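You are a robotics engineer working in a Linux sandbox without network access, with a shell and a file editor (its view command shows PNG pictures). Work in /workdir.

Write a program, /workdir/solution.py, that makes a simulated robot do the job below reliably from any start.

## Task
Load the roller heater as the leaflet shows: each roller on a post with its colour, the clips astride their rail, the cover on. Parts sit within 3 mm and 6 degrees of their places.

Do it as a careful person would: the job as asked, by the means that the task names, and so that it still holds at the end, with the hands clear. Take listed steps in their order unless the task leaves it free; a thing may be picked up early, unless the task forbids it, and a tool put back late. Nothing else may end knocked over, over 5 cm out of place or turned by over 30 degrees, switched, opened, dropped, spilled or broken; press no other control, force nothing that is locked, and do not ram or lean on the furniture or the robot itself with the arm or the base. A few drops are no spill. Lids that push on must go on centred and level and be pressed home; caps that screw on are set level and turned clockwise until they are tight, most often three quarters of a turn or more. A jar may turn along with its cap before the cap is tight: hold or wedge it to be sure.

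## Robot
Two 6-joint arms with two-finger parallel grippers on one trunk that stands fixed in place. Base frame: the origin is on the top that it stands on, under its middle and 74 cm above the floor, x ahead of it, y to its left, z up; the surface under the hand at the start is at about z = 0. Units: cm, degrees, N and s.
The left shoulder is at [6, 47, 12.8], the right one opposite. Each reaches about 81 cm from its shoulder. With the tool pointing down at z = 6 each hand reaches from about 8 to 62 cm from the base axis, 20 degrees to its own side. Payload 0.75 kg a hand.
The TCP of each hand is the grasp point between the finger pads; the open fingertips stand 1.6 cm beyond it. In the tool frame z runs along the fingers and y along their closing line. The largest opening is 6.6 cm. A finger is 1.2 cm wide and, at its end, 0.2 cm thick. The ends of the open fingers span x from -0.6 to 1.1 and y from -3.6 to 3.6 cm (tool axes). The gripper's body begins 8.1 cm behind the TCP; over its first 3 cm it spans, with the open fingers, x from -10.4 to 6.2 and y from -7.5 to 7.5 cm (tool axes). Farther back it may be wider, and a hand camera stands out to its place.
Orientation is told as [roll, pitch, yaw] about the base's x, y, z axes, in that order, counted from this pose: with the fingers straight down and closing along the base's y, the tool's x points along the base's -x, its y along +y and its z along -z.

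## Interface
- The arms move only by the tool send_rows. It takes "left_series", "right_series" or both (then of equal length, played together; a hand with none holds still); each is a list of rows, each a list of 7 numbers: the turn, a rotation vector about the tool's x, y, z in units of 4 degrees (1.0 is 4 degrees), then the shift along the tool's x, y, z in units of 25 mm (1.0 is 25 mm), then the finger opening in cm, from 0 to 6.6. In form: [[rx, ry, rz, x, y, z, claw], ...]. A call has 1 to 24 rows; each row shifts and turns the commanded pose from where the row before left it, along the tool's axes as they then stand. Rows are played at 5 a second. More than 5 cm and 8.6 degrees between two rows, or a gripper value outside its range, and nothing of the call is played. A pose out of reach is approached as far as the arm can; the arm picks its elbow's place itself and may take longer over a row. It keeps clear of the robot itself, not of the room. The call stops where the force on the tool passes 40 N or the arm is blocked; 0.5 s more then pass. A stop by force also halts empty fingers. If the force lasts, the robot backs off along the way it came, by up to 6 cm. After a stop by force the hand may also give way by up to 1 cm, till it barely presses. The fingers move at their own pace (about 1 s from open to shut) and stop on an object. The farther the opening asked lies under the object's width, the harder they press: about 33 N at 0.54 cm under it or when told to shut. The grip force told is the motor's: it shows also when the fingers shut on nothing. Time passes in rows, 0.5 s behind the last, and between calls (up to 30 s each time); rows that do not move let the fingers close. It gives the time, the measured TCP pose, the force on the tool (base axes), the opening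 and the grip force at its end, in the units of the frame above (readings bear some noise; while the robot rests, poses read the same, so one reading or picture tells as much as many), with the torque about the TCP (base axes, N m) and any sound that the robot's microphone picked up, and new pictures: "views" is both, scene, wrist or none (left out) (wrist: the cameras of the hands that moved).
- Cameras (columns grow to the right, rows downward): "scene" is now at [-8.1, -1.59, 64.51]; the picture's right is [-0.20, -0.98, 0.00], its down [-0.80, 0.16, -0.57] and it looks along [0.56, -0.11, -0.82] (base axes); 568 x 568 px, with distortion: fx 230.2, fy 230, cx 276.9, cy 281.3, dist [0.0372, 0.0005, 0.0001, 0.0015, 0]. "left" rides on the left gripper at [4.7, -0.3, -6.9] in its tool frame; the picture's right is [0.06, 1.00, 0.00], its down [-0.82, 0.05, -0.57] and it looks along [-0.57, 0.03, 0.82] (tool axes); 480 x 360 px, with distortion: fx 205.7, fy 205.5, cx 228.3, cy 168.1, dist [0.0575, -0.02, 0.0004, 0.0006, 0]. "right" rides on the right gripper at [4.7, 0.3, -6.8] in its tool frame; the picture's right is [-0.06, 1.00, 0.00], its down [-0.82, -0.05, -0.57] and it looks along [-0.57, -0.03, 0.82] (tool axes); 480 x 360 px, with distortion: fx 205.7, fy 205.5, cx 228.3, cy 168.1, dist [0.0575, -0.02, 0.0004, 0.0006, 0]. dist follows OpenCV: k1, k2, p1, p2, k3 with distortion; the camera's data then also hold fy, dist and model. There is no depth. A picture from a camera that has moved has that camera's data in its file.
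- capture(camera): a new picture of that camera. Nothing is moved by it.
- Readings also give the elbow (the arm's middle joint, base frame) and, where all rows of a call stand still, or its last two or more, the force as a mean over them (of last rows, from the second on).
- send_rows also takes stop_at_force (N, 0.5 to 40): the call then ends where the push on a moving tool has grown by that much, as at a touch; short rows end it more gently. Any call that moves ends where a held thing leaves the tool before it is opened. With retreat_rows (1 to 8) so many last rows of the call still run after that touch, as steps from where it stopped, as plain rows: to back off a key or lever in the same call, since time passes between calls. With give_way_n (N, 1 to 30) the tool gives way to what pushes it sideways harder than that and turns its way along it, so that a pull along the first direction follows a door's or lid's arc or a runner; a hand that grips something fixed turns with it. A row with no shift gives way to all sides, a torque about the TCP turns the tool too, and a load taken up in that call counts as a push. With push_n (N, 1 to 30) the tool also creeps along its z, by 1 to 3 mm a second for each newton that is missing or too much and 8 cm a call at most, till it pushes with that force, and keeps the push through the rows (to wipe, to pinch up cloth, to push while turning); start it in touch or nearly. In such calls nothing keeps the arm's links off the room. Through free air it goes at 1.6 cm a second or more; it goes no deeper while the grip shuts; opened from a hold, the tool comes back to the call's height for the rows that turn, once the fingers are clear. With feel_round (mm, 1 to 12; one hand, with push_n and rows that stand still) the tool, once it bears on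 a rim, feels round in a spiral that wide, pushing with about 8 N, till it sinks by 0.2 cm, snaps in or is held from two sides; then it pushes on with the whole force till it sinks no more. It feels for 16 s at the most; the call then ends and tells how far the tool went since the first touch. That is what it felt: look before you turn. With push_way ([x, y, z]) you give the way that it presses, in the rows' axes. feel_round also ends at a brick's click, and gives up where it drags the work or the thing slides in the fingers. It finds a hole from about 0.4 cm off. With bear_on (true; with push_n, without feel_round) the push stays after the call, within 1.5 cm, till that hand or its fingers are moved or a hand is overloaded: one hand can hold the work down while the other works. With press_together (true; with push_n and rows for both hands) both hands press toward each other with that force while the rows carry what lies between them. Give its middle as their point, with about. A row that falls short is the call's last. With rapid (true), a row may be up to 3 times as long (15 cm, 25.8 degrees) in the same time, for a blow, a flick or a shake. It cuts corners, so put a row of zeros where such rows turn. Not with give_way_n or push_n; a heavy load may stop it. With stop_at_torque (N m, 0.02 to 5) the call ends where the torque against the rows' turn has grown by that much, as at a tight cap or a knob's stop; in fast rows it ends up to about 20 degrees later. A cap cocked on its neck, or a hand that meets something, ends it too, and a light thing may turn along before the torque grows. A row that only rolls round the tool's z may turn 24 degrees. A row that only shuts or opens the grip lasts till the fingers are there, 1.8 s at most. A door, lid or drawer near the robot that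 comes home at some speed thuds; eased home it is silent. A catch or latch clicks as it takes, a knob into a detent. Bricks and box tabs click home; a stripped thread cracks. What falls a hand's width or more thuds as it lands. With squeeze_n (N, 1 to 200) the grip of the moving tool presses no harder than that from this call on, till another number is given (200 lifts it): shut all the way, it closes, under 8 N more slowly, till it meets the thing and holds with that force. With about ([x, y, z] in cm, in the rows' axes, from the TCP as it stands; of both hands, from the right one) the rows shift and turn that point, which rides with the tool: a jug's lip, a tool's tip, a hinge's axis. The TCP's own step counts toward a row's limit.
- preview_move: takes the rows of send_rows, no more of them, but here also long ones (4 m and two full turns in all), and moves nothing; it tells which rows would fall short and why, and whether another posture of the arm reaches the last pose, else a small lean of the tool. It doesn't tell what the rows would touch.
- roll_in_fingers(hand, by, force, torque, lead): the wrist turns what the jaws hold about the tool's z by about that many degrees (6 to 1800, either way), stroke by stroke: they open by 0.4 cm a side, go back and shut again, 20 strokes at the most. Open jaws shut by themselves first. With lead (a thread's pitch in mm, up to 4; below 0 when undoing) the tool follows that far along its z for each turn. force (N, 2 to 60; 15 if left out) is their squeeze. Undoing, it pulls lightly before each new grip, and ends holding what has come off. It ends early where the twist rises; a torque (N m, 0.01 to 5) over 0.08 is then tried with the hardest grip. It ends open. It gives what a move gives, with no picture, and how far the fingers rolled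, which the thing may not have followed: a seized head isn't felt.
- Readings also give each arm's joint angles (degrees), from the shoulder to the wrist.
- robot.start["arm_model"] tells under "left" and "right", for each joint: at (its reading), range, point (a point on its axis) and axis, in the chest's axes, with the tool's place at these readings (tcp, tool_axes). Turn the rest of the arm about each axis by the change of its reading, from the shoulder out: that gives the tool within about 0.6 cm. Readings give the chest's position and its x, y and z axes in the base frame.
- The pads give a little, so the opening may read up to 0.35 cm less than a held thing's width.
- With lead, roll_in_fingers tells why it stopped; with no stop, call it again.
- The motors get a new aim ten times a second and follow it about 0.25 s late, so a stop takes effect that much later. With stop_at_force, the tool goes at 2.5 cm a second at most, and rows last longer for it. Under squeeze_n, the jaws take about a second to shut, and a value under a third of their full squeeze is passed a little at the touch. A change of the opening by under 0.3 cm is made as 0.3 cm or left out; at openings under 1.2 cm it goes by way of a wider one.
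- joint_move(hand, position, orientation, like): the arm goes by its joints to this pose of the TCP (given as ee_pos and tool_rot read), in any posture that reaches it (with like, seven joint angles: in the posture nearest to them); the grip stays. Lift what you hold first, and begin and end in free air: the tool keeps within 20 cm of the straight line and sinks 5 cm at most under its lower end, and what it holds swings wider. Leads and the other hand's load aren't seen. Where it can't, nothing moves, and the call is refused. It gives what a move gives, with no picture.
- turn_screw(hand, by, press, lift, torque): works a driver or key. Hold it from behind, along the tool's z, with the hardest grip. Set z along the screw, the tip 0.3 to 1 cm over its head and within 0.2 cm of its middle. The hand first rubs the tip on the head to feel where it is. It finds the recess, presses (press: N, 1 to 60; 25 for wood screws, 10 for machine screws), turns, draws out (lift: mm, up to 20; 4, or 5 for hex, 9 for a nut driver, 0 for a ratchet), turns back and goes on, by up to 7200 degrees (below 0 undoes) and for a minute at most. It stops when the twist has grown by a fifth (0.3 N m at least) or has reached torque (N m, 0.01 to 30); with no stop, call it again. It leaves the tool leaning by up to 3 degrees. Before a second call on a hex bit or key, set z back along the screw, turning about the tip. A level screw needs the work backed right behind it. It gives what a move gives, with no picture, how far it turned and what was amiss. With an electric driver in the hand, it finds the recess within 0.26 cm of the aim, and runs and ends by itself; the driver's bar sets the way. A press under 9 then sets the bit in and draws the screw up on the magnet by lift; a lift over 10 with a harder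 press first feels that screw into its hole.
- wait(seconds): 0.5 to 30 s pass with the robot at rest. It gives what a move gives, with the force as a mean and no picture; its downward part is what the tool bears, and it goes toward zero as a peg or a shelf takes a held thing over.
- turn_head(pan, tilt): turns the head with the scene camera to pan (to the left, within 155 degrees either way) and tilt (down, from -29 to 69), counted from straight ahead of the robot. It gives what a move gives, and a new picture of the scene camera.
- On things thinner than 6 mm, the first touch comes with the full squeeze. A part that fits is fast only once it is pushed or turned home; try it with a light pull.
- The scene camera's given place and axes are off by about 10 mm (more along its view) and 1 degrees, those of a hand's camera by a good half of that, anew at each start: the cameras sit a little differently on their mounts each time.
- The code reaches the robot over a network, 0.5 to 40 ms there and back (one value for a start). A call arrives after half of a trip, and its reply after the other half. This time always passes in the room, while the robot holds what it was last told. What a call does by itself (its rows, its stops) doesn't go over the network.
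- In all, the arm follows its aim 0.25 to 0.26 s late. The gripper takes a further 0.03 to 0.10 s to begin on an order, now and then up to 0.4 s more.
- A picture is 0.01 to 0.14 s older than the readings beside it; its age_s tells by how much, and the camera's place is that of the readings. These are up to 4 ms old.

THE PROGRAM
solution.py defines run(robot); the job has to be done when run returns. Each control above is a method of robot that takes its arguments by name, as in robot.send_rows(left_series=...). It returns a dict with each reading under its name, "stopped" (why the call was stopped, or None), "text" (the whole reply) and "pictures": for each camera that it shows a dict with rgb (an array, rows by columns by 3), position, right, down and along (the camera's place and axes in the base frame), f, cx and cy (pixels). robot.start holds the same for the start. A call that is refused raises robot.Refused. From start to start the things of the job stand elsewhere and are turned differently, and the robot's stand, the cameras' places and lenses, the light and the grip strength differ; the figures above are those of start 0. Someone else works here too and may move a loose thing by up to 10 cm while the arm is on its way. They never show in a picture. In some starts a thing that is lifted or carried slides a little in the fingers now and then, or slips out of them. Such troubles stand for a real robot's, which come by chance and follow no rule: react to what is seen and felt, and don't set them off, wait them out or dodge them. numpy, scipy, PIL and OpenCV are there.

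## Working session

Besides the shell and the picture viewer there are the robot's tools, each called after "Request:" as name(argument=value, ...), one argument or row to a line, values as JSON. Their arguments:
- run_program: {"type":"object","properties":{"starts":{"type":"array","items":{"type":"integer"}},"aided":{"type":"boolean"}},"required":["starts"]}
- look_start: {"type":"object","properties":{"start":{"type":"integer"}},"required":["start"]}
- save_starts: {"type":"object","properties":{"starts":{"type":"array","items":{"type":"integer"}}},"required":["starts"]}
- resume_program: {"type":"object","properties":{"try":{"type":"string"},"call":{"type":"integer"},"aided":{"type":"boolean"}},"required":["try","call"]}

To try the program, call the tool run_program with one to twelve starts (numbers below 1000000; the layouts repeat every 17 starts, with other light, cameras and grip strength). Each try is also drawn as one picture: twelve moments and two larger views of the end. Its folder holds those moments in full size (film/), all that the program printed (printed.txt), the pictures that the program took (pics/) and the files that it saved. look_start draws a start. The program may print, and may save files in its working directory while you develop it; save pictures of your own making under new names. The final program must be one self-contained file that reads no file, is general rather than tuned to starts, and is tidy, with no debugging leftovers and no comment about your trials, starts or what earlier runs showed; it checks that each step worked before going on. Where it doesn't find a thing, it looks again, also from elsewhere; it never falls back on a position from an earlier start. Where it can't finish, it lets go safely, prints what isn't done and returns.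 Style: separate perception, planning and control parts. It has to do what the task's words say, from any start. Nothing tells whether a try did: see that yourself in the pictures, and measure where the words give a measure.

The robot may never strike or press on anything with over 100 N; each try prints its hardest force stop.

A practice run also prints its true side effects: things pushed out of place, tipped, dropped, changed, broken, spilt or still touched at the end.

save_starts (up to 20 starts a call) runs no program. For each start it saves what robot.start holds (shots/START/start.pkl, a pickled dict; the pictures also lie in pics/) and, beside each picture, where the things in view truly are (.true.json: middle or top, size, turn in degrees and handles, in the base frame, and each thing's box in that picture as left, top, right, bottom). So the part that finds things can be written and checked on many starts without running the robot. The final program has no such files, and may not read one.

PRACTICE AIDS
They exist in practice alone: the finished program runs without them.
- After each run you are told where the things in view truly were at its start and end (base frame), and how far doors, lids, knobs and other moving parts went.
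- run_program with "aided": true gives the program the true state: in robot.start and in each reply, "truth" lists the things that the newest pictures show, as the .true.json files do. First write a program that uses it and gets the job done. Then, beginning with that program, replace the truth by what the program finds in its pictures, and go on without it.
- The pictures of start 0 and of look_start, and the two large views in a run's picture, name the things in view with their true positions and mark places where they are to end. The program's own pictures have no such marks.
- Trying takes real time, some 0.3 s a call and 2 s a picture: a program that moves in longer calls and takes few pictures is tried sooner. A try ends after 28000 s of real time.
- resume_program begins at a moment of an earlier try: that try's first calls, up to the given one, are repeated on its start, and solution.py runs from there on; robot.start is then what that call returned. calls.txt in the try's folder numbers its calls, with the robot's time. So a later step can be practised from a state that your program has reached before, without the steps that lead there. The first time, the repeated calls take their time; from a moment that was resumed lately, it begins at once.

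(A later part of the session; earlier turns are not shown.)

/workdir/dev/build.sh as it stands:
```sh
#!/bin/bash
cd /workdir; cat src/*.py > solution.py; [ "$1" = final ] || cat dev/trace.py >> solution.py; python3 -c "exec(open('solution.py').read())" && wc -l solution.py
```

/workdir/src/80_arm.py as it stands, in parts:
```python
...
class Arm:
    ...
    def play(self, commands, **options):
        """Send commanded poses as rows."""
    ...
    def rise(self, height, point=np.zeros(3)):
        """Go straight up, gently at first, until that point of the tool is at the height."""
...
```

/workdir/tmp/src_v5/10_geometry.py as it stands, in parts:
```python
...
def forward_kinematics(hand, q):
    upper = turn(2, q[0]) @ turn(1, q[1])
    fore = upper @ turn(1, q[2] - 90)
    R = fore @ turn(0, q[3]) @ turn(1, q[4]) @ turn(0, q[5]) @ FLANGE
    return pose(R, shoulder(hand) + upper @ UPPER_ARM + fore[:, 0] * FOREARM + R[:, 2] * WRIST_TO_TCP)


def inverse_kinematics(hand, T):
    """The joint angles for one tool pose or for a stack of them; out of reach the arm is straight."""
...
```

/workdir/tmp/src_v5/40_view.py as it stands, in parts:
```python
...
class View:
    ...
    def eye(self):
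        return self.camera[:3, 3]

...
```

```bash
cd /workdir; cat src/30_things.py; cat src/55_calib.py; cat dev/trace.py
```

```text
# ---- The things of the job --------------------------------------------------
# Each has its origin in the middle of its foot. The heater's x points to the clip rail,
# a clip's x runs across its rail, and the cover's x runs along its handle.

RIM_TOP, DECK_TOP, RAIL_TOP, POST_TOP = 4.3, 5.0, 7.2, 9.6
RAIL_X, ROLLER_HEIGHT, COVER_TOP = 10.4, 6.2, 8.2
POST_RADIUS = {PURPLE: 1.0, PINK: 0.72, GREEN: 0.47}


def roller_shape(colour, radius):
    shape, low, high, top = Shape(), 0.53, ROLLER_HEIGHT - 0.55, ROLLER_HEIGHT
    shape.cylinder(0, 0, 0, low, 0.97 * radius, WHITE)
    shape.cylinder(0, 0, low, high, 0.98 * radius, colour)
    shape.cylinder(0, 0, high, top, radius, WHITE)
    shape.cylinder(0, 0, top, top + 0.01, 0.484 * radius, colour)
    shape.circle(top * Z, 0.484 * radius, 32, 0 * Z, colour)
    shape.circle(top * Z, radius, 28, Z, WHITE, beyond=[NOTHING])
    shape.circle(high * Z, radius, 40, 0 * Z, WHITE, beyond=[colour])
    shape.circle(low * Z, 0.98 * radius, 40, 0 * Z, colour)
    shape.flanks(0, 0, low + 0.2, high - 0.3, 0.98 * radius, 16, colour)
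    return shape.finish()


def clip_shape():
    shape = Shape()

    def slab(a, b, half_thick, half_long, y=0.0):
        a, b = np.array([a[0], y, a[1]]), np.array([b[0], y, b[1]])
        along = unit(b - a)
        shape.box((a + b) / 2, (np.linalg.norm(b - a) / 2 + 0.12, half_long, half_thick), YELLOW, spacing=0.24,
                  R=np.c_[along, Y, np.cross(along, Y)])

    slab((-0.49, 2.53), (0.49, 2.53), 0.16, 1.2)
    for s in (-1, 1):
        slab((s * 0.49, 2.53), (s * 1.06, 1.71), 0.16, 1.2)
        slab((s * 1.06, 1.71), (s * 1.06, 0.89), 0.16, 1.2)
        slab((s * 0.45, 2.63), (s * 0.8, 3.72), 0.125, 0.79)
        for y in np.linspace(-0.99, 0.99, 4):
            slab((s * 1.06, 0.89), (s * 0.57, 0.19), 0.16, 0.21, y)
    return shape.finish()


def cover_shape():
    shape = Shape()
    shape.box((0, 0, COVER_TOP + 1.0), (3.52, 0.78, 1.0), MAROON, spacing=0.21, rounding=0.21)
    half, wall, top = np.array([13.22, 7.2, 0]), 0.14, 8.07 * Z
    for out in (X, Y, -X, -Y):
        along = np.cross(Z, out)
        middle, reach = out * half, along * (half - 0.5)
        shape.box(middle + (top - wall * out) / 2, np.abs(along * half + (top + wall * out) / 2), CLEAR)
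        for offset, faces in ((top, (out, Z)), (0, (out, -Z)), (-wall * out, (-out, -Z))):
            shape.line(middle + offset - reach, middle + offset + reach, int(np.abs(reach).sum() / 0.25), *faces, CLEAR)
    return shape.finish()


Grasp = namedtuple("Grasp", "tool pinch width makeshift")
ALL_ROUND = range(-175, 180, 10)


def grasps(width, depth, height, yaw=0, pitches=(0, 8, 16, 24)):
    """Tool poses in a part's frame that pinch it at that height, that far from the TCP along the fingers.

    Grasps from all round are makeshift: they serve only to put the part down somewhere else.
    """
    pinch, tools = np.array([0.28, 0, depth]), [tool_pose((0, 0, 0), yaw, pitch) for pitch in pitches]
    return [Grasp(shifted(tool, height * Z - apply(tool, pinch)), pinch, width, pitches is ALL_ROUND) for tool in tools]


class Kind:
    """A sort of part.

    blocks      its bulk, as (half x, half y, radius, top) of rounded prisms
    entry       the height over its seat at which it meets its post, rail or deck
    rests       the ways that it can lie on the table, other than upright
    resistance  the force that it may take to get past the entry
    lean        the tilt on its seat beyond which it is set right
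    easy        the hand's tilt at its seat that costs 1 in a plan
    shows_at    about the height of its coloured middle, however it has fallen
    turns       the turns about its axis that leave it as it is
    """

    def __init__(self, name, stuff, shape, blocks, grasps, entry, rests=(), resistance=7, lean=3.5, easy=35):
        self.name, self.stuff, self.shape, self.blocks = name, stuff, shape, np.array(blocks, float)
        self.grasps, self.entry, self.resistance, self.lean, self.easy = grasps, entry, resistance, lean, easy
        self.round, self.shows_at = not self.blocks[:, :2].any(), 1.3 if rests else shape.middle[2]
        self.turns = np.array([upright(0, 0, 0, angle) for angle in range(0, 360, 10 if self.round else 180)])
        lying = [pose(R, -R @ shape.middle) for R in rests]
        self.rests = [shifted(T, -self.span(T)[0] * Z) for T in lying]

    def corners(self, place):
        """Points that mark out the part's bulk."""
        ring = np.array([turn(2, angle)[:, 0] for angle in range(0, 360, 30)])
        bulk = [np.sign(ring.round(3)) * [half_x, half_y, 0] + radius * ring + z * Z
                for (half_x, half_y, radius, top), low in zip(self.blocks, (0, self.blocks[0, 3])) for z in (low, top)]
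        return apply(place, np.concatenate(bulk))

    def span(self, place):
        """The heights of the part's lowest and highest points."""
        heights = self.corners(place)[:, 2]
        return heights.min(), heights.max()


def roller_kind(name, colour, radius):
    width, height = 2 * radius - 0.17, ROLLER_HEIGHT - 2.1
    return Kind(name, colour, roller_shape(colour, radius), [(0, 0, radius, ROLLER_HEIGHT)],
                grasps(width, 1.7, height) + grasps(width, 1.15, height, 0, ALL_ROUND), POST_TOP - DECK_TOP,
                rests=[turn(1, 90)])


ROLLERS = LARGE, MEDIUM, SMALL = (roller_kind("large purple roller", PURPLE, 1.85),
                                  roller_kind("medium pink roller", PINK, 1.415),
                                  roller_kind("small green roller", GREEN, 1.125))
CLIP = Kind("clip", YELLOW, clip_shape(), [(1.22, 1.2, 0, 2.4), (0.95, 0.8, 0, 3.85)],
            grasps(1.65, 0.42, 3.8, 90) + grasps(2.3, 1.2, 2.25, 0, ALL_ROUND) + grasps(2.3, 1.4, 1.45, 90, ALL_ROUND),
            RAIL_TOP - DECK_TOP, rests=[turn(0, 90), turn(1, 98)], resistance=26, easy=18)
COVER = Kind("cover", MAROON, cover_shape(), [(13.3, 7.3, 0, COVER_TOP), (3.5, 0.8, 0, COVER_TOP + 2)],
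             grasps(1.45, 1.1, COVER_TOP + 1.1), DECK_TOP - RIM_TOP, lean=1.2)
KINDS = (*ROLLERS, CLIP, COVER)  # in the leaflet's order

# What goes where, in the heater's frame.
SLOTS = ([(LARGE, upright(-10.2 + 5.0 * k, 3.5, DECK_TOP)) for k in range(4)]
         + [(MEDIUM, upright(-10.6 + 3.8 * k, -3.8, DECK_TOP)) for k in range(3)]
         + [(SMALL, upright(0.5 + 3.1 * k, -3.8, DECK_TOP)) for k in range(3)]
         + [(CLIP, upright(RAIL_X, -4.5 + 3.0 * k, DECK_TOP)) for k in range(4)]
         + [(COVER, upright(0, 0, RIM_TOP))])


@functools.lru_cache(maxsize=4)
def heater_shape(loaded=frozenset()):
    shape = Shape()
    shape.box((0, 0, RIM_TOP / 2), (13.5, 7.5, RIM_TOP / 2), WHITE)
    shape.box((0, 0, (RIM_TOP + DECK_TOP) / 2), (12.9, 6.9, (DECK_TOP - RIM_TOP) / 2), DARK, spacing=0.45,
              rounding=0.26, beyond=[NOTHING, WHITE])
    shape.box((RAIL_X, 0, (DECK_TOP + RAIL_TOP) / 2), (0.26, 6.1, (RAIL_TOP - DECK_TOP) / 2 - 0.02), WHITE,
              spacing=0.45, rounding=0.05, beyond=[DARK])
    for k in range(-2, 3):
        shape.box((RAIL_X, 3.02 * k, DECK_TOP + 0.4), (0.79, 0.145, 0.4), WHITE, spacing=0.2, rounding=0.05,
                  beyond=[DARK])
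    for slot, (kind, seat) in enumerate(SLOTS):
        x, y, z = seat[:3, 3]
        if kind.round and slot in loaded:
            for _, _, low, high, radius, stuff in kind.shape.cylinders.T:
                shape.cylinder(x, y, z + low, z + high, radius + 0.1 * (low < ROLLER_HEIGHT), stuff)
            shape.circle((x, y, z + ROLLER_HEIGHT), -radius, 12, 0 * Z, WHITE, slack=0.2)  # the rim's inner edge
        elif kind.round:
            ring, post = kind.blocks[0, 2] + 0.16, POST_RADIUS[kind.stuff]
            shape.cylinder(x, y, z, z + 0.02, ring, kind.stuff)
            shape.cylinder(x, y, z, POST_TOP, post + 0.03, METAL)
            shape.circle(seat[:3, 3] + 0.02 * Z, ring, 28, 0 * Z, kind.stuff, beyond=[DARK])
            shape.flanks(x, y, z + 2.5, POST_TOP - 0.7, post, 4, METAL, beyond=[DARK])
        elif kind is CLIP and slot in loaded:
            for half_x, half_y, _, top in kind.blocks:
                shape.box((x, y, z + top / 2), (half_x + 0.1, half_y + 0.1, top / 2), YELLOW)
    return shape.finish()


# ---- The hand ---------------------------------------------------------------

TIP_NEAR, TIP_FAR = np.array([0.81, 0.03, 1.78]), np.array([-0.18, 0.0, 1.69])
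OUTER_EDGE, INNER_EDGE = np.array([0.188, 0.483, -1.0]), np.array([-0.369, 0.103, -1.0])


def on_finger(points, side, opening):
    return (np.asarray(points) + opening / 2 * Y) * [1, side, 1]


def finger_shape(opening):
    """The edges of both fingers that the hand's camera sees."""
    shape = Shape()
    for side in (-1, 1):
        near, far, outer, inner = on_finger([TIP_NEAR, TIP_FAR, TIP_NEAR + 3 * OUTER_EDGE,
                                             TIP_FAR + 3.7 * INNER_EDGE], side, opening)
        shape.line(near, outer, 20, X + Z, X + Z, DARK)
        shape.line(near, far, 7, -side * Y, -side * Y, DARK)
        shape.line(far, inner, 24, -side * Y - X, -side * Y - X, DARK)
    return shape.finish()


def finger_outline(side, opening):
    """A polygon round all that one finger may hide from the hand's camera."""
    knee, root = TIP_NEAR + 3.9 * OUTER_EDGE, TIP_FAR + 10.5 * INNER_EDGE
    return on_finger([root, TIP_FAR, TIP_NEAR, knee, knee + [0.3, 14, 0], root + 14 * Y], side, opening)


# Points a little outside the hand's body, for clearance checks: the fingers' rail, the camera, a bracket, the wrist.
HAND_BODY = np.array([*itertools.product((-2.6, 2.6), np.linspace(-7.8, 7.8, 7), [-6.7]),
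                      *((x, y, z) for x, z in ((4.0, -7.0), (5.6, -6.3), (6.8, -7.6)) for y in (-1.2, 1.2)),
                      *((x, y, z) for x, z in ((-6, -10), (-10.9, -8.7), (-12.5, -11.2)) for y in (-2.6, 0, 2.6)),
                      *itertools.product((-4, 4), (-3.5, 3.5), (-12, -17, -22))])


@functools.lru_cache(maxsize=None)
def hand_points(opening):
    """Points on the fingers and round the hand's body."""
    points = list(HAND_BODY)
    for back, side in itertools.product((0, 0.6, 1.2, 1.8, 2.4, 3, 3.6, 4.4, 5.2, 6, 7.5), (-1, 1)):
        xs = np.linspace(max(TIP_FAR[0] - 0.4 * back, -2.6), min(TIP_NEAR[0] + 0.05 * back * (back + 1), 2.7), 3)
        ys = (back * INNER_EDGE[1], min(0.12 + 0.44 * back, 2.7))
        points += [on_finger((x, y, 1.75 - back), side, opening) for x in xs for y in ys]
    return np.array(points)


# ---- Calibration ------------------------------------------------------------

OFFSET_DOUBT = np.array([1.2, 1.2, 1.2, 4.0, 4.0, 4.0])
SLACK_DOUBT = np.r_[np.radians([0.3] * 3), [0.1] * 3]
CAMERA_DOUBT = spread(0.25, 0.1)
UNCALIBRATED_DOUBT = spread(4.0, 1.2)
SCENE_DOUBT = spread(1.0, (0.7, 0.7, 1.2))


class HandModel:
    """Where a hand and its camera truly are, given the joints' readings."""

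    def __init__(self, hand, mount):
        self.hand, self.mount = hand, mount
        self.reset()

    def reset(self):
        self.offsets, self.slack, self.doubt = np.zeros(6), np.eye(4), UNCALIBRATED_DOUBT

    def tool(self, q):
        return forward_kinematics(self.hand, q + self.offsets) @ self.slack

    def joints(self, tool):
        return inverse_kinematics(self.hand, tool @ inverse(self.slack)) - self.offsets

    def view(self, picture, q, opening):
        tool = self.tool(q)
        view = View(picture, tool @ self.mount, self.doubt)
        for side in (-1, 1):
            view.mask(apply(tool, finger_outline(side, opening)))
        return view

    def fit_mount(self, picture, opening):
        """Find the camera's place on the hand from the fingers' outline. Tells whether it did."""
        view, shape = View(picture, self.mount, spread(0.4, (0.35, 0.35, 0.6))), finger_shape(opening)
        points, normals, _ = shape.outline(view.eye)
        shifts = np.array(list(itertools.product(np.arange(-1.7, 1.71, 0.13), repeat=3)))[:, None]
        dark = cv2.GaussianBlur(ramp(view.rgb.max(2), 100, 50), (0, 0), 1.5)
        inside, outside = (view.sample(dark, view.project(shifts + points[::2] + k * normals[::2]))
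                           for k in (-0.1, 0.1))
        guess = pose(p=shifts[(inside - outside).mean(1).argmax(), 0])
        fit = Fit(view, shape, guess, spread(0.01, 0.05), (8, 5, 3, 2.5))
        if fit.good(70, 0.7):
            self.mount = inverse(fit.pose) @ self.mount
        return fit.good(70, 0.7)


def calibrate(models, sightings, heater):
    """Fit the joints' offsets to sightings (hand, readings, fit) of the heater.

    Returns the heater's pose and how badly each sighting disagrees, in standard deviations.
    """
    seen, scales = [], []
    for _, _, fit in sightings:
        seen.append(inverse(fit.view.camera) @ fit.pose)
        carry = adjoint(inverse(seen[-1]))
        covariance = np.linalg.inv(fit.information + 1e-3 * np.eye(6)) + carry @ CAMERA_DOUBT @ carry.T
        scales.append(np.linalg.inv(np.linalg.cholesky(covariance)))

    def misses(x):
        for hand, values in zip(HANDS, x[3:].reshape(2, 12)):
            models[hand].offsets, models[hand].slack = values[:6] * OFFSET_DOUBT, from_twist(values[6:] * SLACK_DOUBT)
        place = upright(x[0], x[1], 0, x[2])
        rows = [scale @ to_twist(inverse(models[hand].tool(q) @ models[hand].mount @ T) @ place)
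                for (hand, q, _), T, scale in zip(sightings, seen, scales)]
        return np.concatenate([*rows, x[3:]])

    x = least_squares(misses, np.r_[heater[:2, 3], yaw_of(heater), np.zeros(24)], max_nfev=12).x
    return upright(x[0], x[1], 0, x[2]), np.linalg.norm(misses(x)[:-24].reshape(-1, 6), axis=1)




# ---- dev tracing (not part of the final file) ----
import pickle as _pk, traceback as _tb, time as _time
_OUT = []
_CALLS = []
def _log(*a): _OUT.append('%4d ' % len(_CALLS) + ' '.join(str(x) for x in a))
def _r(v, n=2): return '[' + ' '.join('%.*f' % (n, x) for x in np.ravel(v)) + ']'
def _tw(T): x = to_twist(T); return _r(np.degrees(x[:3]), 1) + _r(x[3:])
class _Proxy:
    def __init__(s, r): s._r = r; s.start = r.start; s.Refused = r.Refused; s.last = r.start; s.truth = r.start.get('truth')
    def __getattr__(s, name):
        def call(**kw):
            try: rep = getattr(s._r, name)(**kw)
            except s.Refused as e:
                _log('REFUSED', name, e); _CALLS.append((name, kw, str(e))); raise
            _CALLS.append((name, kw, _strip(rep))); s.last = rep
            if rep.get('pictures') and rep.get('truth'): s.truth = rep['truth']
            if rep.get('stopped'): _log('STOPPED', rep['stopped'])
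            return rep
        return call
def _strip(rep):
    out = {k: v for k, v in rep.items() if k not in ('arm_model',)}
    out['pictures'] = {c: {k: v for k, v in p.items() if k != 'rgb'} for c, p in (rep.get('pictures') or {}).items()}
    return out
def _wrap(owner, name, after=None, before=None):
    f = owner[name] if isinstance(owner, dict) else getattr(owner, name, None)
    if f is None: return
    def g(*a, **k):
        if before: before(*a, **k)
        out = f(*a, **k)
        if after: after(out, *a, **k)
        return out
    if isinstance(owner, dict): owner[name] = g
    else: setattr(owner, name, g)
_FITS = []
def _fitlog(what, fit, guess):
    if fit is None: return _log('   ', what, 'NONE')
    _FITS.append((len(_CALLS), what, fit)) if globals().get('_KEEP') else None
    _log('   ', what, '%d/%d' % (fit.support, fit.expected), 's%.2f' % getattr(fit, 'score', 0), 'at', _r(fit.pose[:3, 3]), 'yaw %.1f tilt %.1f' % (yaw_of(fit.pose), tilt_of(fit.pose)),
         'd', _tw(inverse(guess) @ fit.pose) if guess is not None else '', 'sd', _r(np.sqrt(np.diag(fit.covariance)[3:])))
_depth = [0]
def _nested(name, label):
    f = globals()[name]
    def g(*a, **k):
        _depth[0] += 1
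        try: out = f(*a, **k)
        finally: _depth[0] -= 1
        if not _depth[0]: label(out, *a, **k)
        return out
    globals()[name] = g
_nested('fit_part', lambda o, v, kind, guess, *a, **k: _fitlog('fit ' + kind.name, o, guess))
_nested('find_part', lambda o, v, kind, guess, *a, **k: _fitlog('find ' + kind.name, o, guess))
_nested('find_seated', lambda o, v, kind, guess, *a, **k: _fitlog('fit ' + kind.name, o, guess))
_nested('fit_heater', lambda o, v, l, guess, *a, **k: _fitlog('fit heater', o, guess))
_nested('find_heater', lambda o, v, l, near=None, *a, **k: _fitlog('find heater', o, near))
_nested('find_standing', lambda o, v, kind: o and _log('    standing', kind.name, *[_r(T[:2, 3], 1) + '%.2f' % d for T, d in o]))
_nested('find_held', lambda o, v, kind, tool, grasp, *a: _fitlog('held ' + kind.name, o, tool @ inverse(grasp.tool)))
_nested('find_fallen', lambda o, v, kind, near, *a: _log('    fallen', kind.name, len(v), 'near', _r(near, 1), None if o is None else (_r(apply(o, kind.shape.middle)), 'z', _r(o[:3, 2]), 'x', _r(o[:3, 0]))))
_G = globals()
_wrap(_G, 'calibrate', lambda o, m, *a: _log('CALIB', _r(o[1], 1), [_r(x.offsets, 1) for x in m.values()]))
_wrap(Planner, 'next_move', lambda m, *a, **k: _log('PLAN', m and (m.hand, m.part.kind.name, 'held' if isinstance(m.part, Hold) else _r(m.part.middle, 1), 'grasp', [g is m.grasp for g in m.part.grasps].index(True), 'pitch %.0f' % (180 - tilt_of(m.grasp.tool)), 'slot', m.slot, _r(m.place[:3, 3], 1), 'tilt %.0f' % tilt_of(m.place), 'cost %.1f' % m.cost)))
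_wrap(Arm, 'follow', lambda o, s, goals, point: _log('      go', s.hand[0], _r(apply(s.tool, point)), 'miss', _r(np.degrees(to_twist(s.goal @ inverse(s.tool))[:3]), 1), _r(s.miss(s.goal, point)), 'b%.1f' % (s.bias[0, 1] + s.heading[1] * s.bias[1, 1]), 'P%.1f' % s.pushes[-1] if s.strain.any() else '', 'L' + _r((s.q - s.locked)[s.COARSE]) if s.locked is not None else '', 'F', _r(s.force, 0), 'w', s.width))
_wrap(Arm, 'lower', lambda o, s, goal, point, within=.15, **k: o < within or _log('    lowered', o, 'miss', _r(s.miss(goal, point))))
_wrap(Scout, 'sight_seated', lambda o, s, arm, m: _log('  SITS', m.slot, o is not None and _tw(o)))
_wrap(Arm, 'press', lambda o, s, goal, point, f, **k: _log('    pressed to %.0f N, left %.2f' % (f, o), 'miss', _r(s.miss(goal, point)[:2]), 'push %.0f max %.0f' % (s.pushes[-1], max(s.pushes))))
_wrap(Arm, 'set_fingers', lambda o, s, op, **k: _log('    fingers', op, '->', s.width))
_wrap(Setback, '__init__', lambda o, s, m='': _log('SETBACK', m))
for _n in ('pick', 'seat', 'put_down', 'survey', 'park', 'locate_heater', 'recover', 'examine', 'check_seated'):
    for _c in (Job, Scout): _wrap(_c, _n, before=lambda *a, _n=_n, **k: _log(' ', _n.upper()))
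def print(*a): _log("PRINT", *a) if not str(a[0]).startswith("calls") else __builtins__["print"](*a) if isinstance(__builtins__, dict) else __builtins__.print(*a)
def _restore(job):
    import base64, zlib
    st = _pk.loads(zlib.decompress(base64.b64decode(_STATE)))
    for h, a in job.scout.arms.items():
        for k, v in st[h].items(): setattr(a, k, v)
        for k, v in st[h + 'm'].items(): setattr(a.model, k, v)
    t = job.table; t.heater, t.loaded, t.bare = st['heater'], st['loaded'], st['bare']
    t.loose = [Part(KINDS[k], p, d) for k, p, d in st['loose']]
    if st['hold']:
        k, h, g, o = st['hold']; t.hold = Hold(KINDS[k], h, Grasp(*g), o)
    if st.get('lost'): t.lost = KINDS[st['lost'][0]], st['lost'][1]
    job.scout.out, job.scout.calibrated = st['out'], True
def _prestart(robot):
    if '_STATE' in _G:
        robot.start = dict(robot.start); robot.start['pictures'] = {h: dict(right=X, down=Y, along=Z, position=0 * X) for h in HANDS}
        _wrap(Job, '__init__', lambda o, s, *a: _restore(s))
_run = run
def run(robot):
    p = _Proxy(robot); t0 = _time.process_time(); _prestart(p)
    try: _run(p)
    except Exception:
        _log(_tb.format_exc()); print(_tb.format_exc()[-600:])
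    finally:
        _log('END t', p.last.get('time_s'), 'cpu %.0f' % (_time.process_time() - t0))
        if not globals().get('_KEEP'):
            open('trace.txt', 'w').write('\n'.join(_OUT) + '\n')
            _pk.dump((_strip(robot.start) | {'arm_model': None}, _CALLS), open('calls.pkl', 'wb'))
            print('calls', len(_CALLS), '|', ' | '.join(l.strip()[:90] for l in _OUT if 'SETBACK' in l)[-700:])
_TRUTH = [None]
def _true_rel(job, hold, move):
    T = _TRUTH[0].truth
    if not T: return
    h = [t for t in T if 'heater' in t['name']]
    seat = job.table.heater @ move.place
    c = [t for t in T if 'clip' in t['name'] and np.hypot(*(np.array(t['centre'][:2]) - seat[:2, 3])) < 1.6]
    if h and c:
        H = upright(*h[0]['centre'][:2], 0, h[0]['yaw'])
        _log('    TRUE', 'heater', h[0]['centre'], h[0]['yaw'], 'clip', c[0]['centre'], c[0]['yaw'], 'rel', _r(apply(inverse(H @ move.place), c[0]['centre'])))
_wrap(_Proxy, '__init__', lambda o, s, r: _TRUTH.__setitem__(0, s))
_wrap(Job, 'aim', lambda o, s, arm, hold, place: hold.kind is CLIP and (_log('    AIM foot in seat', _r(-arm.miss(o, hold.foot) @ (s.table.heater @ place)[:3, :3]), 'sidestep', _r(place[:3, 3] - s.unchecked.place[:3, 3])), _true_rel(s, hold, s.unchecked)))
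_wrap(Scout, 'sight_seated', lambda o, s, arm, m: m.part.kind is CLIP and _true_rel(s, None, m))
```

```bash
cd /workdir; diff tmp/src_v5/80_arm.py src/80_arm.py; diff tmp/src_v5/90_job.py src/90_job.py; cat src/60_table.py
```

```text
29a30
>     For the finest work the other joints are locked, and only the shoulder's lift and the wrist move.
31a33
>     FINE, COARSE = [1, 3, 4], [0, 2, 5]
58c60,79
<         self.thrust, self.strain, self.pushes, self.drift = np.zeros(6), np.zeros(6), [0.0], 0.0
---
>         self.thrust, self.strain, self.pushes, self.locked = np.zeros(6), np.zeros(6), [0.0], None
> 
>     def lock(self, tool, point):
>         """Keep the coarse joints as they are in that pose: their jerks would throw the point aside."""
>         self.locked = self.model.joints(within_reach(self.model, tool, apply(tool, point)))
>         self.heading[self.COARSE] = 0, 0.4, 0
> 
>     def slopes(self, point):
>         """How that point of the tool moves with a degree of each joint."""
>         return np.array([apply(self.model.tool(self.q + step) - self.tool, point) for step in np.eye(6)])
> 
>     def attainable(self, goal, point):
>         """The goal, leant about that point of the tool where reach is short or joints are locked."""
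>         target = apply(goal, point)
>         if self.locked is None:
>             return within_reach(self.model, goal, target)
>         q, slopes = self.locked.copy(), self.slopes(point)[self.FINE]
>         for _ in range(4):
>             q[self.FINE] += np.linalg.solve(slopes.T, target - apply(self.model.tool(q), point))
>         return self.model.tool(q)
103c124
<         """Move through true poses, leaning about that point of the tool where reach is short. Returns the lag."""
---
>         """Move that point of the tool through true poses. Returns the joints' lag."""
106c127
<             self.goal = within_reach(self.model, goal, apply(goal, point))
---
>             self.goal = self.attainable(goal, point)
120,121c141
<         poses = swing(self.model, self.goal, within_reach(self.model, goal, apply(goal, point)))
<         self.learn(0.5 * self.follow(poses, point))
---
>         self.learn(0.5 * self.follow(swing(self.model, self.goal, self.attainable(goal, point)), point))
138,139c158,164
<     def press(self, goal, point, force, stride=0.7, free=np.zeros(3)):
<         """Go down toward the goal along a guide, until it takes that force. Returns the height left.
---
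>     def centre(self, goal, point):
>         """Bring that point of the tool exactly over its place at the goal."""
>         for _ in range(6):
>             miss = self.miss(goal, point)
>             if np.linalg.norm(miss[:2]) < 0.04:
>                 break
>             self.learn(self.follow([shifted(goal, -miss[2] * Z)], point))
141,146c166,170
<         What slides with friction goes the way that it is pushed, so the push is slanted to keep
<         to the goal's line along the direction in which the guide leaves it free.
<         """
<         slopes = np.array([apply(self.model.tool(self.q + step) - self.tool, point) for step in np.eye(6)])
<         give = self.COMPLIANCE[:, None] * slopes
<         upward = 10 * (self.model.joints(shifted(goal, 0.1 * Z)) - self.model.joints(goal))
---
>     def press(self, goal, point, force):
>         """Go down toward the goal along a guide, until it takes that force. Returns the height left."""
>         slopes = self.slopes(point)[:, 2]
>         give = self.COMPLIANCE * slopes
>         high, low = (self.model.joints(self.attainable(shifted(goal, rise * Z), point)) for rise in (0.1, 0))
151c175,176
<             target = shifted(goal, max(height - min(stride, np.interp(push, (2, 7), (0.7, 0.25))), 0) * Z)
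---
>             stride = np.interp(push, (2, 7), (0.7, 0.25)) if self.locked is None else 0.25
>             target = shifted(goal, max(height - stride, 0) * Z)
153,157c178,181
<             short, aside = -self.miss(target, point)[2], self.miss(target, point) @ free
<             self.pushes.append(max(push + 1.2 * short / (slopes[:, 2] @ give[:, 2]), 0))
<             self.drift += 4 * aside * max(height + self.miss(goal, point)[2], 0)
<             self.thrust = self.pushes[-1] * give @ (np.clip(2.5 * aside + self.drift, -0.35, 0.35) * free - Z)
<             self.strain = 0.7 * self.strain + lag + self.GAIN * upward * short
---
>             short = -self.miss(target, point)[2]
>             self.pushes.append(max(push + 1.2 * short / (slopes @ give), 0))
>             self.thrust = -self.pushes[-1] * give
>             self.strain = 0.7 * self.strain + lag + self.GAIN * 10 * (high - low) * short
187c211
<         start = self.goal
---
>         start, self.locked = self.goal, None
262a263,281
>     def come_over(self, arm, hold, place):
>         """Bring the held part down to a look's distance over its post, rail or deck. Returns the aim from there."""
>         home = self.aim(arm, hold, place)
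>         if hold.kind is CLIP:
>             arm.lock(shifted(home, 1.3 * Z), hold.foot)
>         arm.lower(shifted(home, (hold.kind.entry + 1.1) * Z), hold.foot, within=0.4)
>         return self.aim(arm, hold, place)
> 
>     def touch_down(self, arm, hold, home):
>         """Go down the rest of the way. A clip stays where its teeth first meet the rail, so it needs the most care."""
>         if hold.kind is CLIP:
>             arm.lock(arm.tool, hold.foot)
>         for height in (0.6, 0.25):
>             arm.lower(shifted(home, (hold.kind.entry + height) * Z), hold.foot, within=0.25)
>             if hold.kind is CLIP:
>                 arm.centre(home, hold.foot)
>         if hold.kind is CLIP:
>             arm.lower(shifted(home, (CLIP.entry - 0.25) * Z), hold.foot)
> 
267,268c286
<             arm.lower(shifted(self.aim(arm, hold, place), (kind.entry + 1.1) * Z), hold.foot, within=0.4)
<             home = self.aim(arm, hold, place)
---
>             home = self.come_over(arm, hold, place)
270,271c288
<                 for height in (0.6, 0.25):
<                     arm.lower(shifted(home, (kind.entry + height) * Z), hold.foot, within=0.25)
---
>                 self.touch_down(arm, hold, home)
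280,282c297
<         hold = self.table.hold
<         guide = dict(stride=0.2, free=self.table.heater[:3, 1]) if hold.kind is CLIP else {}
<         return arm.press(shifted(home, height * Z), hold.foot, min(force, FIRM), **guide)
---
>         return arm.press(shifted(home, height * Z), self.table.hold.foot, min(force, FIRM))
# ---- What is known of the table ---------------------------------------------

CELLS = np.stack(np.meshgrid(np.arange(0, 60, 0.5), np.arange(-60, 60, 0.5), [0.0]), -1)[:, :, 0]
AMONG_POSTS = 7.0  # about the height at which a part lies that has fallen on the heater

# Obstacles are rounded upright prisms: x, y, yaw, half x, half y, radius, top.
ROBOT = [(0, 0, 0, 0, 0, 5.3, 5.0), (-2, 0, 0, 0, 0, 3.5, 70.0),
         *((*shoulder(hand)[:2], 0, 0, 0, radius, top) for hand in HANDS for radius, top in ((10.5, 1.5), (7, 18)))]


def prisms_of(blocks, place):
    return [(*place[:2, 3], yaw_of(place), half_x, half_y, radius, place[2, 3] + top)
            for half_x, half_y, radius, top in blocks]


def bulk_of(kind, place):
    if tilt_of(place) < 1:
        return prisms_of(kind.blocks, place)
    corners = kind.corners(place)
    middle, size, yaw = cv2.minAreaRect(corners[:, :2].astype(np.float32))
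    return [(*middle, yaw, size[0] / 2, size[1] / 2, 0, corners[:, 2].max())]


def clearance(points, prisms):
    """How far each point lies outside the nearest prism."""
    gap = np.full(points.shape[:-1], 20.0)
    for x, y, yaw, half_x, half_y, radius, top in prisms:
        out = np.abs((points[..., :2] - (x, y)) @ turn(2, yaw)[:2, :2]) - (half_x, half_y)
        aside = np.hypot(*np.moveaxis(np.maximum(out, 0), -1, 0)) + np.minimum(out.max(-1), 0) - radius
        gap = np.minimum(gap, np.maximum(aside, points[..., 2] - top))
    return gap


class Part:
    """A loose part. One that is seen nearly upright is taken to stand."""

    def __init__(self, kind, place, doubt=0.0):
        self.kind, self.grasps = kind, kind.grasps
        self.seen_at(place, doubt)

    def seen_at(self, place, doubt=0.0):
        self.middle, self.doubt = apply(place, self.kind.shape.middle), doubt
        if tilt_of(place) < self.kind.lean + 2:
            place = upright(*(self.middle - self.kind.shape.middle[2] * Z), yaw_of(place))
        self.place = place


class Hold:
    """A part in a hand, and the pose that it came from. Its place and foot are in the tool's frame."""

    def __init__(self, kind, hand, grasp, origin):
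        self.kind, self.hand, self.origin = kind, hand, origin
        self.held_by(grasp)

    def held_by(self, grasp):
        self.grasp, self.grasps, self.place = grasp, [grasp], inverse(grasp.tool)
        self.foot = self.place[:3, 3]


class Table:
    """The heater, its loaded slots, the parts that are loose or in a hand, and where the table is bare.

    lost      the kind of the part that went missing last, and the point at which to look for it
    mishaps   the tool poses at which picking or placing has gone wrong
    """

    def __init__(self):
        self.heater, self.loaded, self.loose, self.hold = None, frozenset(), [], None
        self.lost, self.mishaps, self.bare = None, [], np.zeros(CELLS.shape[:2], bool)

    def seat(self, slot):
        return self.heater @ SLOTS[slot][1]

    def open_slots(self):
        """The empty slots of the leaflet's first unfinished step."""
        empty = [slot for slot in range(len(SLOTS)) if slot not in self.loaded]
        return [slot for slot in empty if SLOTS[slot][0] is SLOTS[empty[0]][0]]

    def needed(self):
        return Counter(kind for slot, (kind, _) in enumerate(SLOTS) if slot not in self.loaded)

    def missing(self):
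        """The kinds of which fewer parts are known than are still needed."""
        return list(self.needed() - Counter(part.kind for part in self.loose))

    def on_heater(self, point):
        return (np.abs(apply(inverse(self.heater), point)[:2]) < (13.5, 7.5)).all()

    def strays(self):
        return [part for part in self.loose if self.on_heater(part.middle)]

    def candidates(self):
        """The parts that may go next: the one in the hand, any that lie on the heater, else all of the step."""
        parts = [part for part in self.loose if part.kind is SLOTS[self.open_slots()[0]][0]]
        return [self.hold] if self.hold else [part for part in parts if part in self.strays()] or parts

    def note(self, part):
        """Enter a part, unless a better sighting has one there."""
        same = [other for other in self.loose if np.linalg.norm(other.middle - part.middle) < 2.0]
        if all(other.doubt >= part.doubt for other in same):
            self.loose = [other for other in self.loose if other not in same] + [part]

    def lose(self, kind, place, radius=0.0):
        """A part is gone from that place, and others within the radius may have been knocked."""
        point = apply(place, kind.shape.middle)
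        point[2] = (AMONG_POSTS if self.on_heater(point) else FOOT) + kind.shows_at
        self.loose, self.lost = [part for part in self.loose if apart(part.place, place) > radius], (kind, point)

    def things(self, parts=()):
        """The heater and these parts, each as (shape, pose)."""
        return [(heater_shape(self.loaded), self.heater), *((part.kind.shape, part.place) for part in parts)]

    def prisms(self, without=(), also_loaded=()):
        prisms = [*ROBOT, *prisms_of([(13.5, 7.5, 0, DECK_TOP)], self.heater),
                  *prisms_of([(0.3, 6.1, 0, RAIL_TOP)], self.heater @ upright(RAIL_X, 0))]
        for slot, (kind, _) in enumerate(SLOTS):
            if slot in self.loaded or slot in also_loaded:
                prisms += bulk_of(kind, self.seat(slot))
            elif kind.round:
                prisms += prisms_of([(0, 0, POST_RADIUS[kind.stuff], POST_TOP - DECK_TOP)], self.seat(slot))
        for part in self.loose:
            if part not in without:
                prisms += bulk_of(part.kind, part.place)
        return prisms

    def is_bare(self, points):
        cells = ((points[..., :2] - CELLS[0, 0, :2]) / 0.5).round().astype(int)
        column, line = np.moveaxis(np.clip(cells, 0, np.array(CELLS.shape[1::-1]) - 1), -1, 0)
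        return self.bare[line, column]
```

```bash
cd /workdir; cat dev/mkat.py dev/mkresume.py; cat tmp/y2.py; cat tmp/xlib.py tmp/x4.py tmp/x5.py; cat tmp/j2.py; cat dev/t.sh dev/tx.sh; ls runs | tail -20
```

```text
"""mkat.py run call script: build a solution.py with the job's full state right after that call; the script defines _exp(job)"""
import sys,os,pickle,base64,zlib,copy; sys.path.insert(0,'/workdir/dev')
import replay, numpy as np
run,upto=sys.argv[1],int(sys.argv[2]); f=f'/workdir/tmp/state3_{run}_{upto}.pkl'
if not os.path.exists(f):
    S={}
    def patch(G):
        G['_wrap'](G['Job'],'__init__',lambda o,s,*a: S.__setitem__('job',s))
        def snap(*a,**k):
            job=S.get('job')
            if not job or len(G['_CALLS'])!=upto or 's' in S: return
            sc=job.scout; t=job.table; K=G['KINDS']; st=dict(k=len(G['_CALLS']),heater=t.heater,loaded=t.loaded,bare=t.bare,out=sc.out,loose=[(K.index(p.kind),p.place,p.doubt) for p in t.loose],
                hold=t.hold and (K.index(t.hold.kind),t.hold.hand,tuple(t.hold.grasp),t.hold.origin),lost=None,place=job.unchecked and job.unchecked.place,slot=job.unchecked and job.unchecked.slot)
            for h,a in sc.arms.items():
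                st[h]={k:getattr(a,k) for k in('command','goal','heading','opening','bias','drags','thrust','strain','pushes')}; st[h+'m']={k:v for k,v in vars(a.model).items()}
            S['s']=copy.deepcopy(st)
        G['_wrap'](G['Arm'],'play',before=snap)
    replay.replay(run,upto+1,patch); pickle.dump(S['s'],open(f,'wb'))
st=pickle.load(open(f,'rb')); os.system('/workdir/dev/build.sh')
open('/workdir/solution.py','a').write('_STATE = %r\n'%base64.b64encode(zlib.compress(pickle.dumps(st))).decode()+'_PLACE=np.array(%r); _SLOT=%r\n'%(np.array(st['place']).tolist(),st['slot'])+open('/workdir/tmp/xlib.py').read()+open(sys.argv[3]).read()+'\nJob.work=lambda s: _exp(s)\nJob.wind_up=lambda s: None\n'); print('resume at call',st['k'],'loaded',sorted(st['loaded']))
"""mkresume.py run call [python to edit st]: build a solution.py that carries the job's state at the last step boundary up to that call"""
import sys,os,pickle,base64,zlib,copy; sys.path.insert(0,'/workdir/dev')
import replay, numpy as np
run,upto=sys.argv[1],int(sys.argv[2]); f=f'/workdir/tmp/state2_{run}_{upto}.pkl'
if not os.path.exists(f):
    S={}
    def patch(G):
        def snap(job,*a):
            sc=getattr(job,'scout',job)
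            if getattr(job,'unchecked',None): return
            t=job.table; K=G['KINDS']; st=dict(k=len(G['_CALLS']),heater=t.heater,loaded=t.loaded,bare=t.bare,out=sc.out,loose=[(K.index(p.kind),p.place,p.doubt) for p in t.loose],
                hold=t.hold and (K.index(t.hold.kind),t.hold.hand,tuple(t.hold.grasp),t.hold.origin),lost=getattr(t,'lost',None) and (K.index(t.lost[0]),t.lost[1]))
            for h,a in sc.arms.items():
                st[h]={k:getattr(a,k) for k in('command','goal','heading','opening')}; st[h+'m']={k:v for k,v in vars(a.model).items()}
            S['s']=copy.deepcopy(st)
        G['_wrap'](G['Job'],'advance',before=snap)
    replay.replay(run,upto,patch); pickle.dump(S['s'],open(f,'wb'))
st=pickle.load(open(f,'rb')); os.system('/workdir/dev/build.sh')
if len(sys.argv)>3: exec(sys.argv[3])
open('/workdir/solution.py','a').write('_STATE = %r\n'%base64.b64encode(zlib.compress(pickle.dumps(st))).decode()); print('resume at call',st['k'],'loaded',sorted(st['loaded']))
def _exp(job):
    job.unchecked = Move(0, job.table.hold.hand, job.table.hold, job.table.hold.grasp, None, _SLOT, _PLACE)
    t = job.table; hold = t.hold; arm = job.scout.arms[hold.hand]
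    home = job.aim(arm, hold, _PLACE); last = [np.zeros(3)]
    def after(o, s, goals, point):
        now = apply(arm.tool, hold.foot)
        if np.linalg.norm(now - last[0]) > 0.1:
            last[0] = now; _see(job, arm, '')
    _wrap(Arm, 'follow', after)
    for height in (0.6, 0.25):
        arm.lower(shifted(home, (CLIP.entry + height) * Z), hold.foot, within=0.25)
    for height in (1.3, 0.35):
        job.press_to(arm, home, height, 20)
def _observe_from(job, hand, side=1):
    sc, t = job.scout, job.table
    other = sc.arms['left' if hand == 'right' else 'right']; seat = t.heater @ _PLACE
    aim = seat[:3, 3] + 1.5 * Z; out = side * t.heater[:3, 0]; body = apply(sc.arms[hand].tool, hand_points(2.4))
    best = None
    for dyaw, pitch, dist, ahead in itertools.product(range(-40, 41, 10), range(30, 65, 5), (15, 17, 19), (0.1, 0.3, 0.5)):
        for flip in (0, 180):
            tool = tool_pose((0, 0, 0), yaw_of(t.heater) + dyaw + flip, pitch * 1)
            ray = unit(tool[:3, :3] @ [-ahead - 0.3, 0, 1])
            if ray @ out > -0.5: continue
            tool = shifted(tool, aim - dist * ray - apply(tool, other.model.mount[:3, 3]))
            q = other.model.joints(tool); pts = apply(tool, hand_points(FULLY_OPEN))
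            if not reaches(q) or pts[:, 2].min() < 3 or clearance(pts, t.prisms()).min() < 1.5: continue
            if np.linalg.norm(pts[:, None] - body, axis=2).min() < 6: continue
            c = ray @ out + dist / 60
            if best is None or c < best[0]: best = (c, tool, dyaw, pitch, dist, ahead, flip)
    _log('OBSERVER', best and best[2:], best and best[0])
    if best:
        other.opening = FULLY_OPEN; other.settle()
        back = shifted(best[1], 7 * out + 3 * Z)
        other.travel(shifted(back, 6 * Z + 4 * out)); other.follow([back], np.zeros(3)); other.follow([best[1]], np.zeros(3)); other.follow([best[1]], np.zeros(3))
        _log('OBS AT', _r(other.tool[:3, 3]), _r(other.q, 0))
    return best and other
def _see(job, arm, tag, obs=None):
    t = job.table; hold = t.hold
    _depth[0] += 1
    try:
        msg = ''
        for a in [arm] + ([obs] if obs else []):
            v = a.look(); guess = arm.tool @ hold.place
            if a is arm:
                c = fit_part(v, CLIP, guess, 0.25, 2.5, 2.5, (8, 6, 4, 3, 2.5), t.things())
                if c: v.mask(apply(c.pose, CLIP.shape.points), convex=True)
                h = fit_heater(v, t.loaded, t.heater)
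            else:
                h = fit_heater(v, t.loaded | {_SLOT}, t.heater, spread((0.05, 0.05, 1), (0.4, 0.4, 0.03)), (14, 10, 8, 5, 4, 3))
                c = h and fit_part(v, CLIP, h.pose @ inverse(t.heater) @ guess, 0.25, 2.5, 2.5, (8, 6, 4, 3, 2.5), [(heater_shape(t.loaded), h.pose)])
            msg += ' | ' + (_tw(inverse(h.pose @ _PLACE) @ c.pose) if c and h else 'none') + ((' hand ' + _tw(inverse(guess) @ c.pose)) if c and a is arm else '')
        _log('SEE', tag, 'read', _tw(inverse(t.heater @ _PLACE) @ guess), msg, 'F', _r(arm.force, 0), 'P%.0f' % arm.pushes[-1])
    finally: _depth[0] -= 1
class _Done(BaseException): pass
_run2=_run
def _run(p):
    try: _run2(p)
    except _Done: pass
Job.wind_up=lambda s: None
_adv=Job.advance
def _a2(self):
    if len(self.table.loaded)>=_UNTIL: raise _Done
    _adv(self)
Job.advance=_a2
def _peek(o, job, arm, *a):
    if job.table.hold and job.table.hold.kind is CLIP:
        _G['_PLACE'], _G['_SLOT'] = job.unchecked.place, job.unchecked.slot; _see(job, arm, '')
_wrap(Job, 'touch_down', _peek)
_wrap(Job, 'enter', _peek)
import sys; sys.path.insert(0,'dev')
import replay, numpy as np, pickle, os
run,a,b=sys.argv[1],int(sys.argv[2]),int(sys.argv[3])
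fn=f'tmp/j2_{run}.pkl'
if not os.path.exists(fn):
    rows=[]
    def patch(G):
        def after(o,s,*A,**k):
            n=len(G['_CALLS']); r=s.reading; T=G['forward_kinematics'](s.hand,s.q); J=[]
            for e in np.eye(6):
                T2=G['forward_kinematics'](s.hand,s.q+1e-3*e); 
                J.append(np.r_[(T2[:3,3]-T[:3,3])/100, G['to_twist'](T2@G['inverse'](T))[:3]]/np.radians(1e-3))
            tau=np.array(J)@np.r_[r[s.hand+'_wrist_force'],r[s.hand+'_ft_torque']]
            rows.append((n,s.hand,G['inverse_kinematics'](s.hand,s.command),s.q.copy(),-tau,s.pushes[-1],r['time_s'],np.array(r[s.hand+'_joint angles'])[[0,1,3,4,5,6]],s.command,T))
        G['_wrap'](G['Arm'],'play',after)
    replay.replay(run,None,patch); pickle.dump(rows,open(fn,'wb'))
rows=pickle.load(open(fn,'rb'))
f=lambda v:' '.join('%5.2f'%x for x in v); S=[1,2,4]; K=np.array([80,250,250,45,45,10])
for p,r in zip(rows,rows[1:]):
    if a<=r[0]<=b: print(r[0],'%.1f'%(r[6]-p[6]),'q3 %.0f'%r[3][2],'dcmd',f((r[2]-p[2])[S]),'| dq',f((r[3]-p[3])[S]),'| lag',f((r[2]-r[3])[S]),'| tau',f(r[4][S]),'| rd-ik',f((r[7]-r[3])[S]),'P%.0f'%r[5])
#!/bin/bash
# t.sh run from to
awk -v a=${2:-0} -v b=${3:-99999} '$1>=a && $1<=b' /workdir/runs/$1/trace.txt | sed 's/  */ /g; s/ sd \[.*//; s/-0\.0\([] ]\)/0\1/g; s/ 0\.\([0-9]\)/ .\1/g; s/\[0\./[./g; s/-0\./-./g' | cut -c1-150
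#!/bin/bash
# tx.sh run [grep -E pattern]: compact experiment trace
sed 's/  */ /g; s/ sd \[.*//; s/-0\.0\([] ]\)/0\1/g; s/ 0\.\([0-9]\)/ .\1/g; s/\[0\./[./g; s/-0\./-./g' /workdir/runs/$1/trace.txt | grep -E "${2:-.}" | cut -c1-200
018_start39
018_start42
018_start44
018_start46
018_start47
018_start48
019_start48
020_start48
021_start48
022_start48
023_start48
024_start56
024_start61
024_start64
024_start65
025_start64
026_start64
027_start64
028_start61
029_start61
```

```bash
cd /workdir; dev/t.sh runs/029_start61 1 125 2>/dev/null | cut -c1-190 | head -190
```

```text
(no output)
```

```bash
cd /workdir; cat > tmp/z1.py <<'EOF'
def _exp(job):
    t = job.table; hold = t.hold; arm = job.scout.arms[hold.hand]; hand = arm.hand
    arm.locked = None
    arm.rise(11.5, hold.foot)
    q0 = inverse_kinematics(hand, arm.command); rec = []
    def go(qc, tag, n=1):
        r = arm.play([forward_kinematics(hand, qc)] * n)
        rec.append((tag, qc.copy(), arm.q.copy(), np.r_[r[hand + '_wrist_force'], r[hand + '_ft_torque']], np.array(r[hand + '_joint angles']), r['time_s']))
    go(q0, 'rest'); go(q0, 'rest')
    for j, amp, n in ((1, 2.4, 8), (2, 2.0, 8), (4, 1.2, 6), (0, 0.6, 6)):
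        for s in np.r_[np.linspace(0, -1, n + 1)[1:], np.linspace(-1, 1, 2 * n + 1)[1:], np.linspace(1, 0, n + 1)[1:]]:
            go(q0 + s * amp * np.eye(6)[j], 'q%d' % (j + 1))
        go(q0, 'rest', 10)
    _pk.dump((hand, rec), open('rec.pkl', 'wb'))
EOF
python3 dev/mkat.py 024_start61 430 tmp/z1.py
```

```text
2159 solution.py
resume at call 430 loaded [0, 1, 2, 3, 4, 5, 6, 7, 8, 9]
```

Request:
resume_program(
  try="024_start61",
  call=430,
  aided=true,
)

```text
start 61: the program ran to its end; ended at 597 s after 119 calls; force stops 0; side effects: roller clip is still touched; picture: runs/030_start61/film.png
truly, at the start (base frame, cm): roller heater middle [30.2, 1.6, 4.8], turned -8.0 degrees; large roller middle [43.3, 37.4, 3.7], turned -42.0 degrees; large roller middle [33.6, 22.6, 3.7], turned -46.0 degrees; large roller middle [32.8, 29.0, 3.7], turned -90.0 degrees; large roller middle [26.3, 36.5, 3.7], turned -90.0 degrees; medium roller middle [45.1, 25.7, 3.7], turned -139.0 degrees; medium roller middle [35.8, 37.0, 3.7], turned -90.0 degrees; medium roller middle [23.3, 20.9, 3.7], turned -53.0 degrees; small roller middle [50.4, 43.4, 3.1], turned 75.0 degrees; small roller middle [44.9, 31.9, 3.7], turned 80.0 degrees; small roller middle [28.2, 25.9, 3.7], turned -108.0 degrees; roller clip middle [32.4, -23.0, 2.5], turned 100.0 degrees; roller clip middle [41.5, -13.7, 1.9], turned 147.0 degrees; roller clip middle [26.8, -35.5, 2.5], turned -90.0 degrees; roller clip middle [18.4, -43.4, 1.9], turned -9.0 degrees; clear roller cover middle [43.4, -32.5, 5.7], turned -90.0 degrees
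truly, at the end (base frame, cm): roller heater middle [30.2, 1.6, 4.8], turned -8.0 degrees; large roller middle [35.4, 4.4, 8.1], turned 31.0 degrees; large roller middle [30.5, 5.1, 8.1], turned -93.0 degrees; large roller middle [25.6, 5.8, 8.1], turned -118.0 degrees; large roller middle [20.7, 6.5, 8.1], turned -158.0 degrees; medium roller middle [23.0, -1.2, 8.1], turned -88.0 degrees; medium roller middle [19.2, -0.7, 8.1], turned -179.0 degrees; medium roller middle [26.7, -1.7, 8.1], turned -61.0 degrees; small roller middle [30.1, -2.2, 8.1], turned 67.0 degrees; small roller middle [36.4, -3.1, 8.1], turned 54.0 degrees; small roller middle [33.2, -2.7, 8.1], turned -111.0 degrees; roller clip middle [32.4, -22.9, 2.5], turned 100.0 degrees; roller clip middle [41.5, -13.7, 1.9], turned 147.0 degrees; roller clip middle [40.8, 1.7, 11.6], turned -8.0 degrees; roller clip middle [18.4, -43.4, 1.9], turned -9.0 degrees; clear roller cover middle [43.4, -32.5, 5.7], turned -90.0 degrees
calls 119 |
```

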